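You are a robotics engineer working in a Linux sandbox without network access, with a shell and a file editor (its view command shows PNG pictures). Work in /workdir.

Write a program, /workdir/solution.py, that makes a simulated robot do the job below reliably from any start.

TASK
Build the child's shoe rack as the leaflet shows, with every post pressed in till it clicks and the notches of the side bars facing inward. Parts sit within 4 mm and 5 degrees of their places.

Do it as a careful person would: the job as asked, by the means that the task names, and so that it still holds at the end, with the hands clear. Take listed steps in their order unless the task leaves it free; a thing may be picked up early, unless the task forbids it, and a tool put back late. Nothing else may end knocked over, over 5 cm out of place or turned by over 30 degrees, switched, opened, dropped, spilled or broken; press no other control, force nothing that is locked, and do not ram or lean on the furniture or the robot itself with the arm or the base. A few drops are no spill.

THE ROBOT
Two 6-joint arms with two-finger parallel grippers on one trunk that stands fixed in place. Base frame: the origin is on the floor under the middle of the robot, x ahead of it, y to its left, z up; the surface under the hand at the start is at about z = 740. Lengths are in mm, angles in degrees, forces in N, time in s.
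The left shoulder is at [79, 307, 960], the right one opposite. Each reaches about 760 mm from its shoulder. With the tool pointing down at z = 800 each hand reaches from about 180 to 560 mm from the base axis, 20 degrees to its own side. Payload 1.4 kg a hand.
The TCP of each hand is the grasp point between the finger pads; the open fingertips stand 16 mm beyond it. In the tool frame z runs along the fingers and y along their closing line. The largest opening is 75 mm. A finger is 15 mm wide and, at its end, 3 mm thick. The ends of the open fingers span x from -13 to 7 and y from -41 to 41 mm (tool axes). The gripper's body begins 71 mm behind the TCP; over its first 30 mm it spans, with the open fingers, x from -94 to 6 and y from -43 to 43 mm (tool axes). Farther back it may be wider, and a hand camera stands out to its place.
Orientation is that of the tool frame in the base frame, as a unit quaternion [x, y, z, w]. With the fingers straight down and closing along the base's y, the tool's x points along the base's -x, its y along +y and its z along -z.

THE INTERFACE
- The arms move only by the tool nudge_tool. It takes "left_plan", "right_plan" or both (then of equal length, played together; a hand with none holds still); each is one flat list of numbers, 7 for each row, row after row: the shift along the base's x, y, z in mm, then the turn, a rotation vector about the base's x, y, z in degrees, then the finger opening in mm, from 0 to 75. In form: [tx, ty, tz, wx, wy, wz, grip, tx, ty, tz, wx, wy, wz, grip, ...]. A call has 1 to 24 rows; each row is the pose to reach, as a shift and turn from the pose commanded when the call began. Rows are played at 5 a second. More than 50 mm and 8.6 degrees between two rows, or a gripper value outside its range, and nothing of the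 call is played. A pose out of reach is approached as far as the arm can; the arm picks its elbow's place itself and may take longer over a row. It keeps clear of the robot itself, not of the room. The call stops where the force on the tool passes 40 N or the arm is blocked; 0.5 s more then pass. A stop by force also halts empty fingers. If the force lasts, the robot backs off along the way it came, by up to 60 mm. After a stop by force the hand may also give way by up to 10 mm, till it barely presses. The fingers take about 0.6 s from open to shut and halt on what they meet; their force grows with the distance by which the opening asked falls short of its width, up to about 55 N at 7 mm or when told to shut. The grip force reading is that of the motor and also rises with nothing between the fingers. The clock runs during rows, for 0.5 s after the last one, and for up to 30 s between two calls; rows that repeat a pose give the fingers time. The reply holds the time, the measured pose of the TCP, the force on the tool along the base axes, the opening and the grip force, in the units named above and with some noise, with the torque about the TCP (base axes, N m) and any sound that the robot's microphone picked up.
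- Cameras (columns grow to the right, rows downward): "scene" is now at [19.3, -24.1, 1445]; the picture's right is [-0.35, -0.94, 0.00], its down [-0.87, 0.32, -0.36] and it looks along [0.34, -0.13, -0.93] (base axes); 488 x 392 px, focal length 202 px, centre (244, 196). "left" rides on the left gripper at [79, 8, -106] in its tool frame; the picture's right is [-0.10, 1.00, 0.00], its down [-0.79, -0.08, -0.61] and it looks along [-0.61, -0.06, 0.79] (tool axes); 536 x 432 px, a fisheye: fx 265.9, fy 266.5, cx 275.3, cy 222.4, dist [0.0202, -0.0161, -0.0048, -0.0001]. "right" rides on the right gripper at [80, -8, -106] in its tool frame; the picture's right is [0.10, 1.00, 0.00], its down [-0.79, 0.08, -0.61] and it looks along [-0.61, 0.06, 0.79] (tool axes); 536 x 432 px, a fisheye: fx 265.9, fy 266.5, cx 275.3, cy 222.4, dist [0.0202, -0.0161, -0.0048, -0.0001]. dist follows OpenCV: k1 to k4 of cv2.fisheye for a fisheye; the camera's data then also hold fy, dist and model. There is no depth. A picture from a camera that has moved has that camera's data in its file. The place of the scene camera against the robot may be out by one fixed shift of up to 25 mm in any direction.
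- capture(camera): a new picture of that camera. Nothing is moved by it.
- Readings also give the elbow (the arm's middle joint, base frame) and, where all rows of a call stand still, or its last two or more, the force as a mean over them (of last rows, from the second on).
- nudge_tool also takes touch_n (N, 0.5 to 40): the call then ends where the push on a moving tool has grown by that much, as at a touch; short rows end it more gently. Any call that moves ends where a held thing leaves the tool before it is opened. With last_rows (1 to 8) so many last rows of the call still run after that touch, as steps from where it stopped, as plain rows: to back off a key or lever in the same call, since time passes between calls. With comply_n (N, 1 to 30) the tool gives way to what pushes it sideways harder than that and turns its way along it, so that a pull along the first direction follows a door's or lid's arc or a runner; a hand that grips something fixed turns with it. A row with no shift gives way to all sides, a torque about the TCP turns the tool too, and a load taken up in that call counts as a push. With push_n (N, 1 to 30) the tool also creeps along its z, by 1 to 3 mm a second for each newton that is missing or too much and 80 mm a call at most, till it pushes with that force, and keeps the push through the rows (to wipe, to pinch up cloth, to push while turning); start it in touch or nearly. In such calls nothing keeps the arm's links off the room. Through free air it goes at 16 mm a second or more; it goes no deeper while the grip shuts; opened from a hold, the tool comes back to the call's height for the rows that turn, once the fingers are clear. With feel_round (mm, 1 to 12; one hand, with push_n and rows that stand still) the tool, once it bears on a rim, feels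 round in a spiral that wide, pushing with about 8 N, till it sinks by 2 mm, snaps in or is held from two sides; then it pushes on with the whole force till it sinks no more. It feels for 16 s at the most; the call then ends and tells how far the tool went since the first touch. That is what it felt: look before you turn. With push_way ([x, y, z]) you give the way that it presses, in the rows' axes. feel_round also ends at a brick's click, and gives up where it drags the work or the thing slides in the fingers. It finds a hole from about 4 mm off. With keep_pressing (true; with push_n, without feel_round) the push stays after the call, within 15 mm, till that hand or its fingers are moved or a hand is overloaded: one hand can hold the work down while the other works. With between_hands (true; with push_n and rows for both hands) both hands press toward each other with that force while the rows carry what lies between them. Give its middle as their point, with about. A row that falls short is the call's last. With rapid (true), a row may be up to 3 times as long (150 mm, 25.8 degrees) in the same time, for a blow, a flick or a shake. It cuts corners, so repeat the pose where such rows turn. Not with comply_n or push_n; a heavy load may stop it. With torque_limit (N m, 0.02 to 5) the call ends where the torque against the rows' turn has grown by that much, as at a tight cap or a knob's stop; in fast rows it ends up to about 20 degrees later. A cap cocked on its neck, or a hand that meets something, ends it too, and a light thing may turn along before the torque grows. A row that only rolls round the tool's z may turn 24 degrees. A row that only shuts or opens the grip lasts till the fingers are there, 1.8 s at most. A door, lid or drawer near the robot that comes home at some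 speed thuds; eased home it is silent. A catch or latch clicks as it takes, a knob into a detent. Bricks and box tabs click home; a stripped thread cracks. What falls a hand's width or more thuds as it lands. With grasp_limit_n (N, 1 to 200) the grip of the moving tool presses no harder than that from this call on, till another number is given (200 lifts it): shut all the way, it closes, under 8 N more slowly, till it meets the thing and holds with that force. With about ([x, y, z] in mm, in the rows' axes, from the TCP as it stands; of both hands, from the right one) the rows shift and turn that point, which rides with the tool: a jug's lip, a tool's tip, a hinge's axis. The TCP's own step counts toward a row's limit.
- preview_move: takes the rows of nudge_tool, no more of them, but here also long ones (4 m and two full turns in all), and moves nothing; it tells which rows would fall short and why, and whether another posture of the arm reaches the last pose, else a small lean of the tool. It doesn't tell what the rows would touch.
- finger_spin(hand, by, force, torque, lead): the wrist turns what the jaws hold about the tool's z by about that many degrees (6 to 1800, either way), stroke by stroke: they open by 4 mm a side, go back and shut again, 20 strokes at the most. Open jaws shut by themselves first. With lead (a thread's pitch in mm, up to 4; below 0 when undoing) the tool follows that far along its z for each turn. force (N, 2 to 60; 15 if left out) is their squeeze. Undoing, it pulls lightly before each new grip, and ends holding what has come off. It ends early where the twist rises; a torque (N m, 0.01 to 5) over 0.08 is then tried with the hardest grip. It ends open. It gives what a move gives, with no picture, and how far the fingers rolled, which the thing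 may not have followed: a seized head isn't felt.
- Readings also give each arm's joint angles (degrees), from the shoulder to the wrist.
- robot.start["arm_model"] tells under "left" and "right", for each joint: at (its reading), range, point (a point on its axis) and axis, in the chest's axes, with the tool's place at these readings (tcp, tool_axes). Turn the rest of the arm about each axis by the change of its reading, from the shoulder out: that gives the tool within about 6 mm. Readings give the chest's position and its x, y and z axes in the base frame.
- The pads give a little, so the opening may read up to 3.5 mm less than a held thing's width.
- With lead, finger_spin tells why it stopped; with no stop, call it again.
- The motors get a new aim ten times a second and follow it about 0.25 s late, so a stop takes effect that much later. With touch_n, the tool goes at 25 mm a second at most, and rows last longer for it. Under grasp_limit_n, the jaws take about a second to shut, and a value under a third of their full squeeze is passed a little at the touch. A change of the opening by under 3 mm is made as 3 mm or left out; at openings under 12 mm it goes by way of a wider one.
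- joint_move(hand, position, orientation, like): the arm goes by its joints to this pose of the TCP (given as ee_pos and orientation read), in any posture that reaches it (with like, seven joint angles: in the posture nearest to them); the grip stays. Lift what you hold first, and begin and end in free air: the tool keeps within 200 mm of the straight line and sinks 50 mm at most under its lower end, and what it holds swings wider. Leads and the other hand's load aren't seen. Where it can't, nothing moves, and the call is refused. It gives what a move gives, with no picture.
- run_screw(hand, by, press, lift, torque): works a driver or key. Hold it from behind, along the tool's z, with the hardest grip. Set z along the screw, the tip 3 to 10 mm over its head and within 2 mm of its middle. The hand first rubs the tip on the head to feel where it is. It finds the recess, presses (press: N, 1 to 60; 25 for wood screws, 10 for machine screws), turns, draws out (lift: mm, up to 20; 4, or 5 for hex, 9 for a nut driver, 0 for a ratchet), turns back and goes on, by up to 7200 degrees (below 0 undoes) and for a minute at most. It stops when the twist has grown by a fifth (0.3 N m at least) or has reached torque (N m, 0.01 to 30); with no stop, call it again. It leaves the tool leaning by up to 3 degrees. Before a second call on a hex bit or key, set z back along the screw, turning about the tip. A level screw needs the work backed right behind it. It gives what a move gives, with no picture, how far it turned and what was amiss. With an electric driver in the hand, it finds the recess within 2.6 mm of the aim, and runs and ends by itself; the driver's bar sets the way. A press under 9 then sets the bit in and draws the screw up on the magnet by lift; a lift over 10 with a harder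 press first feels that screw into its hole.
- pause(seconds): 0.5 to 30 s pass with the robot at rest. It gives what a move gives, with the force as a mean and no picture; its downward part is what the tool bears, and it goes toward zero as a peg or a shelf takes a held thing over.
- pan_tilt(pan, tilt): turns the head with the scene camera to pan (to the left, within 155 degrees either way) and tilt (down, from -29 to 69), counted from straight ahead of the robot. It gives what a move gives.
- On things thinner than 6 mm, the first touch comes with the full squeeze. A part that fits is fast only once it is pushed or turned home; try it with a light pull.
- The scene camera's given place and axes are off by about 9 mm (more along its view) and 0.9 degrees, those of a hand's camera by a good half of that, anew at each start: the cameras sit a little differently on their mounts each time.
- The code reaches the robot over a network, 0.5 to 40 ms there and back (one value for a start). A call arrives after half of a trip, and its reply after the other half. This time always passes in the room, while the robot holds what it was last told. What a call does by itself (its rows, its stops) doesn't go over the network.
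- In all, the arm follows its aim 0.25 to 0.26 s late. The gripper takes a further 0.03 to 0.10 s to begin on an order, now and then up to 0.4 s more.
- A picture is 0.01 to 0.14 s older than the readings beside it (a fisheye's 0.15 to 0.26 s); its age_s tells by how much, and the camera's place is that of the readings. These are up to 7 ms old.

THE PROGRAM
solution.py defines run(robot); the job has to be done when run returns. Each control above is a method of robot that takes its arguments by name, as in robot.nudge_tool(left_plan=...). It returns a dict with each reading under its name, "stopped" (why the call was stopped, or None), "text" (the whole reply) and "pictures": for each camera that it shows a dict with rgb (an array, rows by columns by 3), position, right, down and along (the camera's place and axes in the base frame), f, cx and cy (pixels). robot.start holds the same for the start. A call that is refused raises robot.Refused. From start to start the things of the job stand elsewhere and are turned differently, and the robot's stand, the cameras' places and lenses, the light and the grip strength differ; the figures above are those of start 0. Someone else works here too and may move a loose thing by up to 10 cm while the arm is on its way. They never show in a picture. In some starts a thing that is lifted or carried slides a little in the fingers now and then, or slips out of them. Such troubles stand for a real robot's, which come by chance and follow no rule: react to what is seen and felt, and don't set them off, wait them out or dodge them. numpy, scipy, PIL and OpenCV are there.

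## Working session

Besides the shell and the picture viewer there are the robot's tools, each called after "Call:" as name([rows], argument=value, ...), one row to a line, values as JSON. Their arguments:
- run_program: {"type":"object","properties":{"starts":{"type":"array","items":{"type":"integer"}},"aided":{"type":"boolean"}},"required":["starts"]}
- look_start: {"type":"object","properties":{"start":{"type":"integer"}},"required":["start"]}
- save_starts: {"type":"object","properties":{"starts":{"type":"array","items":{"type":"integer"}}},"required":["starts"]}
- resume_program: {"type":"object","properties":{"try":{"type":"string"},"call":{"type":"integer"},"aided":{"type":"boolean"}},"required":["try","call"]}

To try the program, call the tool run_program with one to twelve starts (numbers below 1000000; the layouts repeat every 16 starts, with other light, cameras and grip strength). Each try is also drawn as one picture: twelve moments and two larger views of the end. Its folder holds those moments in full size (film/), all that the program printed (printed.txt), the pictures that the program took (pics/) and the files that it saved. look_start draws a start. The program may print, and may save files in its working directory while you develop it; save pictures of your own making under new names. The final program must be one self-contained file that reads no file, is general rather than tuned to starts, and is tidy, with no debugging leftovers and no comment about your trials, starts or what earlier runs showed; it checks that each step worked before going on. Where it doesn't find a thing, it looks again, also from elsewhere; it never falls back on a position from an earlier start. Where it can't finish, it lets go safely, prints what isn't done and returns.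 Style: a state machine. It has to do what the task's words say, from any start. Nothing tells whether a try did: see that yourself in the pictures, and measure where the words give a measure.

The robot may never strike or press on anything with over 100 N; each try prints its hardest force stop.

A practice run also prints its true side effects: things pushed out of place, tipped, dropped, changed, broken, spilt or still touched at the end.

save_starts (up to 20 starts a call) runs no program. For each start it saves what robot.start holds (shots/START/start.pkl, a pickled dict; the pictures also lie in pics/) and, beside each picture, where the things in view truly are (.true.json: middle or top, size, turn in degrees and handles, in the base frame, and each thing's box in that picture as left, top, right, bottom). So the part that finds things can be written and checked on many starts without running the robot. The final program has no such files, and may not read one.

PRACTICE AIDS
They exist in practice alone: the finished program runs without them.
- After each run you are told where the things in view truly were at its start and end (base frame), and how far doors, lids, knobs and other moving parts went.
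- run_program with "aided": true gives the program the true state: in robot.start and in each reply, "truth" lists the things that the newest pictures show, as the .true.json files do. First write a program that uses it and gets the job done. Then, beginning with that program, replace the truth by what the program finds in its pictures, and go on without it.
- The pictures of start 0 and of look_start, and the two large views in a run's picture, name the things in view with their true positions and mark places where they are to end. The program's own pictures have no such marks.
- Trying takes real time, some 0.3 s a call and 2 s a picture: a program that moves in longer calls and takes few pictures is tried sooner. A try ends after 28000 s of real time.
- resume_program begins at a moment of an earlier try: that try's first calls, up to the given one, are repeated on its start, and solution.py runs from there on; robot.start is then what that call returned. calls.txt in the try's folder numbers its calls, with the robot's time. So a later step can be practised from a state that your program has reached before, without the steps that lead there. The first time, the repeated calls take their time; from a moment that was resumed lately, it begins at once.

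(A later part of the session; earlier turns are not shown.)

View /workdir/v/a.png

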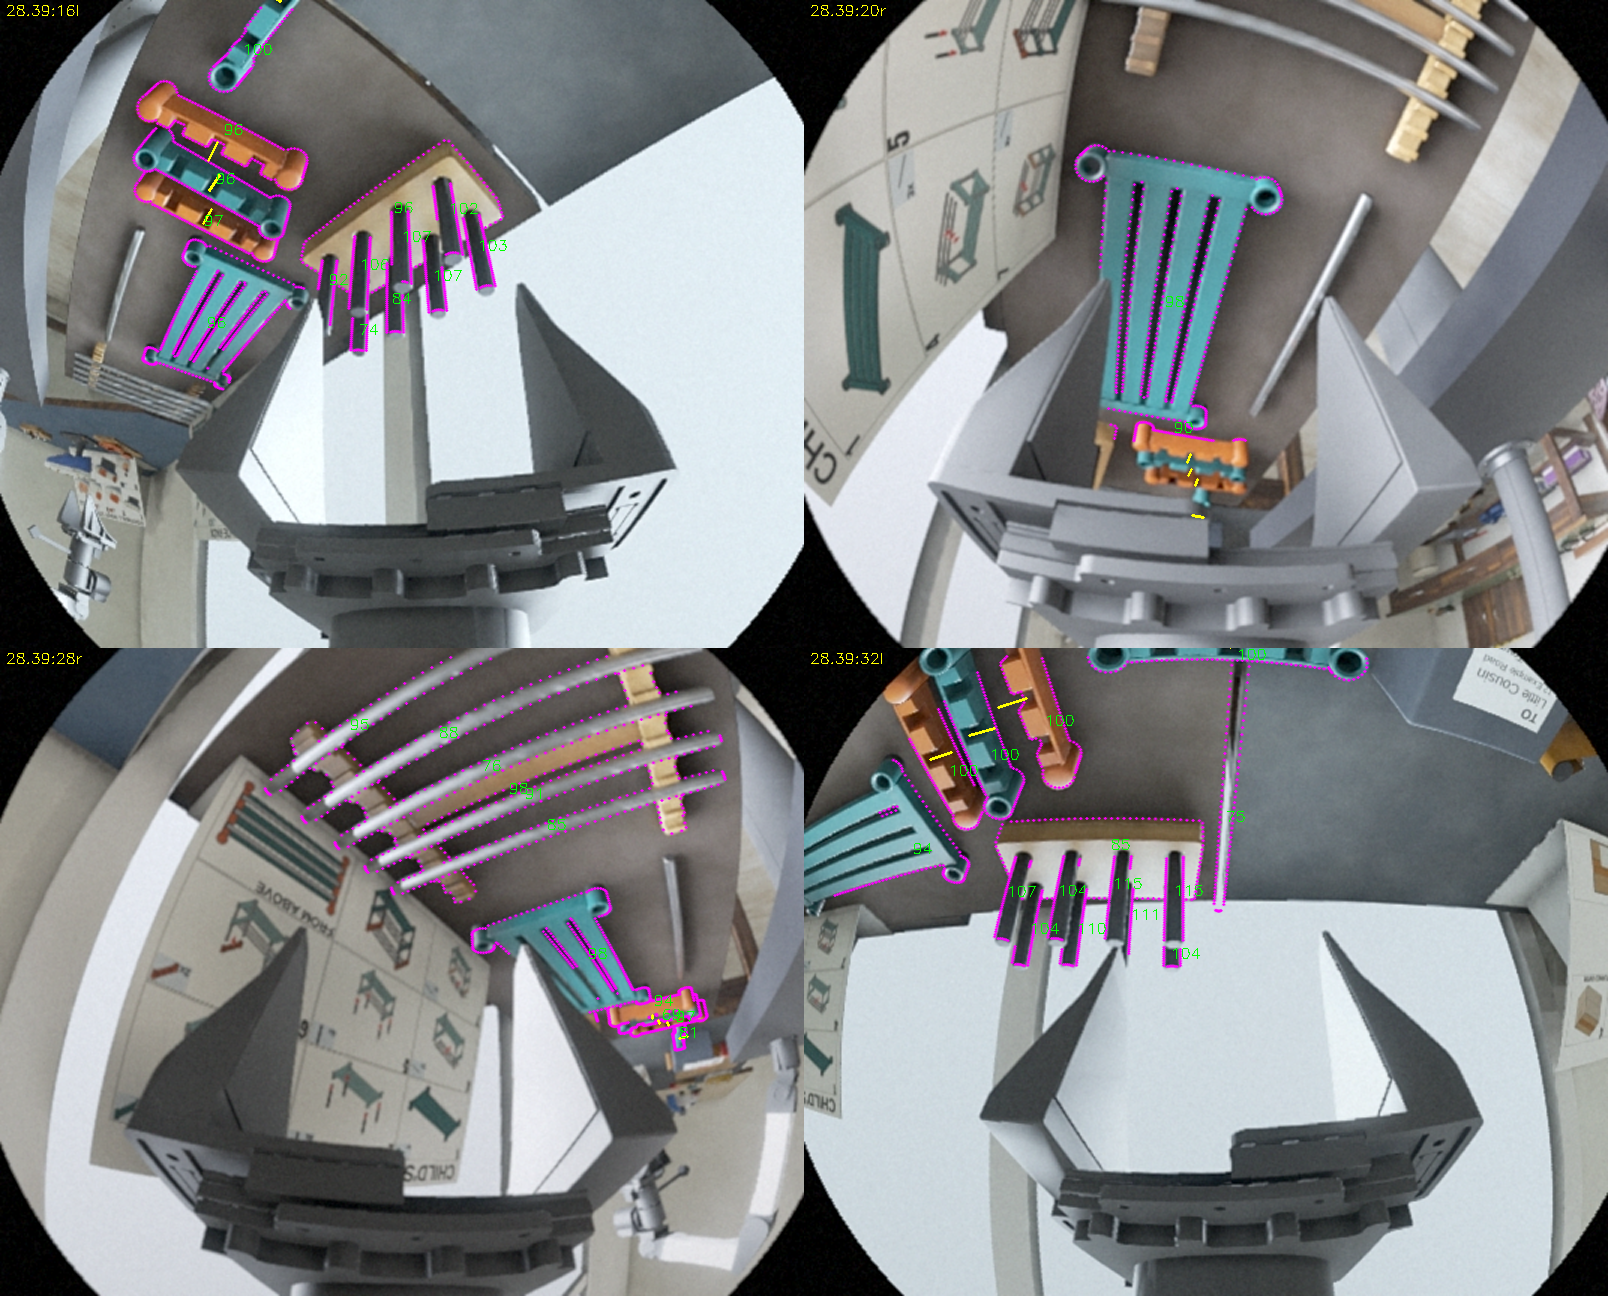

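```bash
cd /workdir && sed -n 189,226p src/g_plan.py; sed -n 275,311p src/g_plan.py; grep -n "STORES\b" src/b_shapes.py src/c_belief.py | head; grep -n "^STORES" -A4 src/*.py | cut -c1-170; grep -n "self.ends" src/b_shapes.py; sed -n 3,16p src/d_sight.py; sed -n 62,70p src/d_sight.py;  sed -n 198,208p src/d_sight.py
```

```text
        return value, moves

    def pick(self, parts, seats, surcharges=None):
        """Shares the parts out among the seats: pairs of a seat and the move that takes up its part, the cheapest first."""
        grasps = GRASPS[parts[0].kind]
        price = np.array([g.cost for g in grasps])
        picks = {hand: [self.options(hand, part, grasps, [part.pose], "pick") for part in parts] for hand in HANDS}
        costs = np.array([[cost[0] + price for cost, _ in picks[hand]] for hand in HANDS])
        costs += 0 if surcharges is None else surcharges[:, None]
        wanted = dict(zip(HANDS, np.isfinite(costs).any(1)))
        values = [self.seatings(parts[0], grasps, seat)[0] for seat in seats]

        def share_out():
            totals = np.array([[costs[h] + value[hand] for h, hand in enumerate(HANDS)] for value in values])
            for s, p in zip(*linear_sum_assignment(totals.min((1, 3)).clip(max=100))):
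                h, g = np.unravel_index(totals[s, :, p].argmin(), totals[s, :, p].shape)
                T = picks[HANDS[h]][p][1][0, g]
                yield seats[s], Move(totals[s, h, p, g], "pick", HANDS[h], parts[p], parts[p].pose, T, grasps[g].opening)
        plans = list(share_out())
        for worth, *places in self.helps(parts[0]):
            if max(move.cost for _, move in plans) > worth:
                for value in values:
                    self.relays(parts[0], grasps, value, wanted, *places)
                plans = list(share_out())
        return sorted(plans, key=lambda plan: plan[1].cost)

    def carry(self, part, seat):
        """The best next move for a held part."""
        grasps = [self.present_grasp(part)] + GRASPS[part.kind]
        value, moves = self.seatings(part, grasps, seat)
        wanted = {hand: np.arange(len(grasps)) < (hand == part.hand) for hand in HANDS}
        for worth, *places in self.helps(part):
            if value[part.hand][0] > worth:
                moves.update(self.relays(part, grasps, value, wanted, *places)[0])
        return moves[part.hand, 0]

    @staticmethod
    def present_grasp(part):
    def lookout(self, hand, points, distance, across=None, unlike=(), avoid=None, part=None):
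        """A pose from which the hand's camera has the points in plain view, if possible along a given line.

        It keeps off grazing views, which glare; and near the points, the outline of a given part is to stand out.
        """
        belief, kin, count, centre = self.belief, self.belief.kin[hand], 4000, points.mean(0)
        draws = self.random.uniform([-150, -15, -0.7, -0.8, 0.75], [150, 65, 0.7, 0.2, 1.5], (count, 5))
        azimuth, tilt, right, down, far = draws.T
        T = np.tile(np.eye(4), (count, 1, 1))
        T[:, :3, :3] = Rotation.from_euler("ZY", np.c_[azimuth, 180 - tilt], degrees=True).as_matrix()
        seen_at = apply(MOUNTS[hand], unit(np.c_[right, down, np.ones(count)]) * distance * far[:, None])
        T[:, :3, 3] = centre - (T[:, :3, :3] @ seen_at[..., None])[..., 0]
        T[0] = belief.tool(hand)
        q, cameras = kin.inverse(T), T @ MOUNTS[hand]
        P, rays = apply(np.linalg.inv(cameras), points), centre - cameras[:, :3, 3]
        shown = self.fields[hand].shows(P)
        score = -1.5 * np.abs(np.log(norm(rays) / distance)) + 0.8 * unit(P)[..., 2].min(1)
        score += 2 * np.abs(unit(rays) @ across) if across is not None else -unit(rays)[:, 2]
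        score -= (np.maximum(unit(rays)[:, 2] + 0.35, 0) / 0.22) ** 2
        score -= sum(1.5 * np.exp(-norm(cameras[:, :3, 3] - eye) / 90) for eye in unlike)
        score -= 0.15 * np.nan_to_num(norm(q - belief.angles(hand))) + 1e3 * (kin.margin(q) < 10)
        score -= np.nan_to_num(np.maximum(q[:, 4] / DEG - 125, 0) / 20) ** 2
        order = np.argsort(-score - 4 * shown.mean(1))[:500]
        order = order[score[order] > -100]
        if len(order) and avoid is not None:
            order = order[ball_gaps(self.room.body(hand, q[order], WIDE), avoid) > 55]
        order = order[self.room.clearance(hand, q[order], WIDE) > 25][:30] if len(order) else order
        for i in order:
            surroundings = self.sight.surroundings(hand, [part], cameras[i])
            shown[i] &= self.sight.unhidden(P[i] * 0.95, P[i] * 0.95, None, *surroundings)
            if part:
                X = belief.where(part)
                outline = self.sight.outline(self.fields[hand], part.kind, inv(cameras[i]) @ X, surroundings)[0]
                outline = outline[norm(apply(X, outline)[:, None] - points).min(1) < 40]
                ends = part.kind.round * np.sum(np.abs(outline[:, 2]) >= part.kind.length / 2)
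                score[i] += 3 * np.tanh(len(outline) / 25) + 2 * np.tanh(ends / 3)
        return T[order[np.argmax(score[order] + 4 * shown[order].mean(1))]] if len(order) else None
src/b_shapes.py:192:STORES = {BLOCK: (POST, [at(x, y, POST_MIDDLE) for x in (-25, 25) for y in (-75, -25, 25, 75)], spread([0.4, 0.4, 0.3], 0.6)),
src/b_shapes.py:192:STORES = {BLOCK: (POST, [at(x, y, POST_MIDDLE) for x in (-25, 25) for y in (-75, -25, 25, 75)], spread([0.4, 0.4, 0.3], 0.6)),
src/b_shapes.py-193-          HOLDER: (RAIL, [at(0, y, 18) @ turn("y", 90) for y in GROOVES], spread([0.2, 0.5, 0.5], 0.1))}
src/b_shapes.py-194-
src/b_shapes.py-195-
src/b_shapes.py-196-# ---------------------------------------------------------------- the robot's own shape
146:        self.ends = shape.ball[:3] + np.outer([-0.5, 0.5], self.axis * (self.length - self.breadth))
147:        self.balls = np.array([np.r_[p, self.breadth / 2] for p in np.linspace(*self.ends, int(self.length / 16))])
def stand_out(rgb, colour):
    """A number for each pixel that is high on things of the colour and low round them."""
    r, g, b = rgb[..., 0], rgb[..., 1], rgb[..., 2]
    if colour == "teal":
        return 0.9 * np.log(np.maximum(g - r, 0) + 25)
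    if colour == "orange":
        return 0.9 * np.log(np.maximum(r - g, 0) + 25)
    if colour == "wood":
        return 0.7 * np.log(np.maximum(r - b, 0) + 30) + 0.3 * np.log(g + 20)
    if colour == "silver":
        return np.log(np.minimum(r, 0.5 * (r + b)) + 20)
    return 2.5 * np.log((b + 20) / (r + 20))


        uv = np.clip(self.pixels(P) + 0.5, 0, np.array(mask.shape[::-1]) - 1).astype(int)
        return mask[uv[..., 1], uv[..., 0]] > 0

    def signal(self, colour):
        if colour not in self.signals:
            self.signals[colour] = cv2.GaussianBlur(stand_out(self.rgb, colour), (0, 0), 1.0)
        return self.signals[colour]

                bad[near] |= (depth < far[near] - 0.5) | (outer[near] & alike)
        return ~bad.reshape(2, -1).any(0)

    def outline(self, view, kind, X, surroundings):
        points, out = kind.shape.outline(inv(X)[:3, 3], view.focal[0])
        P = apply(X, points)
        pixel = out @ X[:3, :3].T * norm(P)[:, None] / view.focal[0]
        keep = np.flatnonzero(view.shows(P))
        keep = keep[self.unhidden((P - pixel)[keep], (P + 3 * pixel)[keep], kind.colour, *surroundings)]
        return points[keep], out[keep]
```

```bash
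cd /workdir && cat > dev/x.py <<'E'
from ed import sub
sub('src/d_sight.py',
'''            near, far = (carried(self.lying_doubt(kind, mm) + rocking, frame, frame @ rest) for mm in (10, 40))
            fit = self.fit(view, kind, back @ frame @ rest, doubt + near, surroundings)
            if fit and kind is RAIL:
                X = self.slide(view, fit.pose)
                fit = None if X is None else self.fit(view, kind, X, spread(1.5, 0.3), surroundings)
            if fit and fit.count > 30 and self.is_plausible(view, kind, fit.pose) and not self.taken(thing, inv(back) @ fit.pose):
                fits.append((fit.share - 0.08 * (rest is not kind.rests[0]) - 0.04 * (frame is not flat), fit, frame @ rest, far))
''',
'''            T, flaw = frame @ rest, 0.08 * (rest is not kind.rests[0]) + 0.04 * (frame is not flat)
            near, far = (carried(self.lying_doubt(kind, mm) + rocking, frame, T) for mm in (10, 40))
            fit = self.fit(view, kind, back @ T, doubt + near, surroundings)
            if fit and kind is RAIL:
                along, blemish = self.slide(view, fit.pose)
                T, flaw, far = T @ along, flaw + blemish, near
                fit = self.fit(view, kind, fit.pose @ along, spread(1.5, 0.3), surroundings)
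            if fit and fit.count > 30 and self.is_plausible(view, kind, fit.pose) and not self.taken(thing, inv(back) @ fit.pose):
                fits.append((fit.share - flaw, fit, T, far))
''',
'''        """Moves a rail along itself to where the bright line in the picture ends; None if that has no clear end."""
''',
'''        """The shift of a rail along itself to the ends of its bright line; and how much a gap, or no clear end, tells against it."""
''',
'''        return X @ at(0, 0, z[best] + length / 2) if ends[:, best].max() > 0.3 else None
''',
'''        broken = np.mean(ridge[best:best + length] < -0.08) > 0.1
        return at(0, 0, z[best] + length / 2), 0.18 * broken + (ends[:, best].max() < 0.3)
''')
sub('src/h_job.py',
'''    def poll_rails(self, seats):
''',
'''    def find_ends(self, hand, rail):
        """A rail that lies about is looked at from close above, till it is known where it ends."""
        eyes = []
        for way in (1, -1, 1, -1):
            if rail.pose is not None and self.unsure(rail) > 3:
                points = apply(rail.pose, np.outer(RAIL.length / 2 + np.array([-60, -30, 0, 20]), way * UP))
                self.look_at(hand, points, 190, across=2 * UP, unlike=eyes, part=rail)
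                eyes.append(self.belief.camera(hand)[:3, 3])
        if rail.pose is not None and self.unsure(rail) > 6 + 2 * self.seat.troubles:
            self.write_off(rail)
        if rail.pose is None:
            raise Trouble("the ends of the rail are not to be seen")

    def poll_rails(self, seats):
''',
'''        move = self.move
        self.take_hold(move)
        store = move.part.base
''',
'''        move = self.move
        if move.part.kind is RAIL and not move.part.base:
            self.find_ends(move.hand, move.part)
        self.take_hold(move)
        store = move.part.base
''')
sub('src/e_room.py',
'''    def clearance(self, hand, q, opening, load=None, ignore=(), alone=False):
''',
'''    def is_barred(self, hand, q, opening):
        """Whether the robot would not even aim at these postures."""
        balls = self.body(hand, q, opening)
        head = balls[..., :-LINK_BALLS, :]
        gaps = np.minimum(self.own_gap(hand, q, balls), np.min(self.trunk(head[..., :3]) - head[..., 3], -1) + 12)
        return np.minimum(gaps, self.belief.kin[hand].margin(q)) < 0

    def clearance(self, hand, q, opening, load=None, ignore=(), alone=False):
''')
sub('src/g_plan.py',
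'''                aim = q[0, i] - 24 * lever / Arm.STIFFNESS
                cramped = self.room.own_gap(hand, aim, self.room.body(hand, aim, opening)) < 0
                cost[i] += 12 * (cramped | (kin.margin(aim) < 0))
''',
'''                cost[i] += 12 * self.room.is_barred(hand, q[0, i] - 24 * lever / Arm.STIFFNESS, opening)
''')
E
(cd dev && python x.py); grep -n '"press"' src/*.py | cut -c1-170; sed -n 178,190p src/g_plan.py
cat > dev/t121.py <<'E'
from common import *
import glob
for run in ['28.16','28.17','28.18','28.19','28.20','28.21','28.24','28.25','28.26','28.28','28.30']:
    f=folder(run); tr=open(f+'/trace.txt').read().split('\n')
    for a in sorted(glob.glob(f+'/snaps/state*_secure.pkl'),key=number):
        n=number(a); job=snap(run,n,'secure')
        if job.seat.kind is not POST: continue
        i=next(i for i,l in enumerate(tr) if l.startswith(f'#{n} secure'))
        res=tr[i+2]; short='out of reach' in res; 
        hand=job.move.hand; arm=job.arms[hand]; kin=arm.kin; b=job.belief; T=job.move.tool
        q=kin.inverse(T); aim=q-24*kin.jacobian(q,T[:3,3])[2]/Arm.STIFFNESS
        balls=job.room.body(hand,aim,36)[:-LINK_BALLS]; d=(Room.trunk(balls[:,:3])-balls[:,3]).min()
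        if short or d<12: print(run,n,job.seat.name,hand,'SHORT' if short else 'ok   ',d.round(),job.room.is_barred(hand,aim,36),'cost %.1f'%job.move.cost)
E
python dev/t121.py
```

```text
src/g_plan.py:91:            cost[i] += (give / 5.5) ** 3 * (1 if purpose == "press" else 0.3) + 0.3 * (q[0, i, 5] / 1.5) ** 2
src/g_plan.py:92:            if purpose == "press":
src/g_plan.py:183:            cost, T = self.options(hand, part, grasps, places, "press" if part.kind is POST else "fit")
src/h_job.py:68:                if state in ("fit", "lay", "secure", "press") and not isinstance(trouble, NoWay):
src/h_job.py:218:        claim = self.claim(move.hand, T, FORCES[part.kind][-1] * (move.action == "press"))
src/h_job.py:440:            return {POST: "press", RAIL: "check_rails"}.get(self.seat.kind, "check_bar")
src/h_job.py:608:        move = self.move = self.planner.easiest(seat.part, "press")
src/h_job.py:638:            return "press"
    def seatings(self, part, grasps, seat):
        """For each hand and grasp, the cost of bringing the part home; and the moves that do it."""
        place, value, moves = self.belief.shelf.pose @ seat.pose, {}, {}
        places = [place, place @ turn("y", 180)][:1 + part.kind.round]
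        for hand in HANDS:
            cost, T = self.options(hand, part, grasps, places, "press" if part.kind is POST else "fit")
            value[hand] = cost.min(0) + [0 if g.firm else np.inf for g in grasps]
            for g, end in enumerate(cost.argmin(0)):
                moves[hand, g] = Move(value[hand][g], "fit", hand, part, place, T[end, g], grasps[g].opening)
        return value, moves

    def pick(self, parts, seats, surcharges=None):
        """Shares the parts out among the seats: pairs of a seat and the move that takes up its part, the cheapest first."""
28.16 124 lower near left post left ok    3.0 False cost 0.2
28.17 135 lower near left post left ok    10.0 False cost 0.1
28.17 175 lower near right post left ok    -25.0 True cost 0.4
28.18 146 lower near left post left ok    9.0 False cost 0.1
28.18 180 lower near right post left SHORT -39.0 True cost 0.5
28.18 208 lower near right post left ok    -30.0 True cost 0.6
28.21 140 lower far right post right SHORT -26.0 True cost 0.2
28.21 167 lower far right post right SHORT -26.0 True cost 0.2
28.21 187 lower far right post right SHORT -25.0 True cost 0.2
28.21 229 lower near left post left ok    9.0 False cost 0.1
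28.24 157 lower near left post left ok    8.0 False cost 0.1
28.24 203 lower near right post left SHORT -32.0 True cost 0.7
28.25 164 lower near left post left ok    10.0 False cost 0.1
28.26 124 lower near left post left ok    8.0 False cost 0.1
28.26 155 lower near right post left SHORT -25.0 True cost 0.9
28.28 129 lower near left post left ok    4.0 False cost 0.2
28.28 161 lower near right post left SHORT -40.0 True cost 0.5
28.28 197 lower near right post left SHORT -38.0 True cost 0.5
28.30 209 lower near left post left ok    11.0 False cost 0.1
```

```bash
cd /workdir && python - <<'E'
s=open('dev/t120.py').read()
a=s.index('E={}'); b=s.index('for run in sys.argv')
s=s[:a]+s[b:]
s=s.replace("'ends',E['ends'],'ridge',E['ridge'],'beyond',E['beyond'],","'put %.0f'%(inv(X)@r[2])[2,3],").replace("r[0]>0.55","r[0]>0.45")
open('dev/t122.py','w').write(s)
E
timeout 560 python dev/t122.py 28.39 26.23 25.7 24.7 2>&1 | cut -c1-190 | head -70
```

```text
28.39 32 false     0.53 100 put -7 [460. 438.] far 386 axial info 0.00
28.39 32 false     0.57 100 put -0 [460. 439.] far 386 axial info 0.00
28.39 32 false     0.55 100 put -0 [460. 439.] far 386 axial info 0.00
28.39 36 false     0.55 100 put -10 [114. 441.] far 269 axial info 0.00
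28.39 36 false     0.53 100 put 0 [114. 440.] far 269 axial info 0.00
28.39 61 false     0.54 104 put -0 [184.  57.] far 251 axial info 0.00
28.39 61 TRUE   -4 0.95 88 put -2 [281. -33.] far 202 axial info 0.02
28.39 61 TRUE   -4 0.94 88 put 0 [281. -34.] far 202 axial info 0.02
26.23 38 false     0.48 106 put -0 [ 185. -124.] far 479 axial info 0.03
26.23 38 false     0.48 106 put 4 [ 184. -124.] far 479 axial info 0.03
26.23 96 TRUE   73 0.46 85 put 0 [ 278. -117.] far 222 axial info 0.00
26.23 185 TRUE    4 0.98 88 put -0 [270. -48.] far 331 axial info 0.04
26.23 185 TRUE    4 0.98 88 put -0 [270. -48.] far 331 axial info 0.04
25.7 37 TRUE    5 1.00 106 put -0 [276. -42.] far 420 axial info 0.03
25.7 221 false     0.56 100 put 4 [ 117. -213.] far 444 axial info 0.03
25.7 221 false     0.51 106 put -0 [ 188. -165.] far 374 axial info 0.06
25.7 497 TRUE   -5 0.85 106 put 0 [278. -32.] far 454 axial info 0.01
25.7 497 TRUE   -5 0.85 106 put 0 [278. -32.] far 454 axial info 0.01
```

```bash
cd /workdir && (python dev/t75.py 22.6 2>&1 | tail -3 | cut -c1-200) ; timeout 500 python dev/fake.py 0 7 4 2>&1 | tail -12 | cut -c1-200; ./mk.sh
```

```text
22.6 24 r 21 ra15:107 ra16:108 ra17:100 ra18:106 ra19:111 ra20:105
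22.6 28 r 21 ra16:101 ra17:98 ra18:102 ra19:104 ra20:101 ra15:97 po7:105 po5:69 po9:3 po6:106
    m [ 3.3 -6.1 -0.1] e [12.3 -4.4 -0. ] e [ 3.3 -2.1 -0. ] ra[-1.1 -4.7  0. ] ra[-1.9 -4.8  0. ] ra[-2.7 -4.9  0. ] id[11.1 -4.9  0.3] id[ 9.  -4.8  0.2] ra[-3.5 -4.9  0. ] ra[-4.3 -4.9  0. ] ra[-5.
The rack is built.
L7 105s calls 306 pics 102 rows 2693 worst (-2, 'pick', 'right top bar', 'right') Mpl7 sl Mpl9 sl Ppl0 fl0 Ppl6 fl5 Ppl0 fl0 Ppl1 fl1 Mpl1 fl0 Mpr2 fr0 Rpr3 lr Rpr2 lr Rpr1 lr v11 v11 v11 v11 v11 v11 
The rack is built.
L4 71s calls 297 pics 99 rows 2621 worst (-2, 'pick', 'upper middle rail', 'right') Ppl1 fl1 Ppl7 hl fr0 Ppl0 fl0 Ppl1 fl1 Mpl5 fl1 Mpl6 sl Mpl1 fl0 Rpr3 lr Rpr2 lr Rpr2 lr v11 v11 v11 v11 v11 v11 Tpl
MB 506
```

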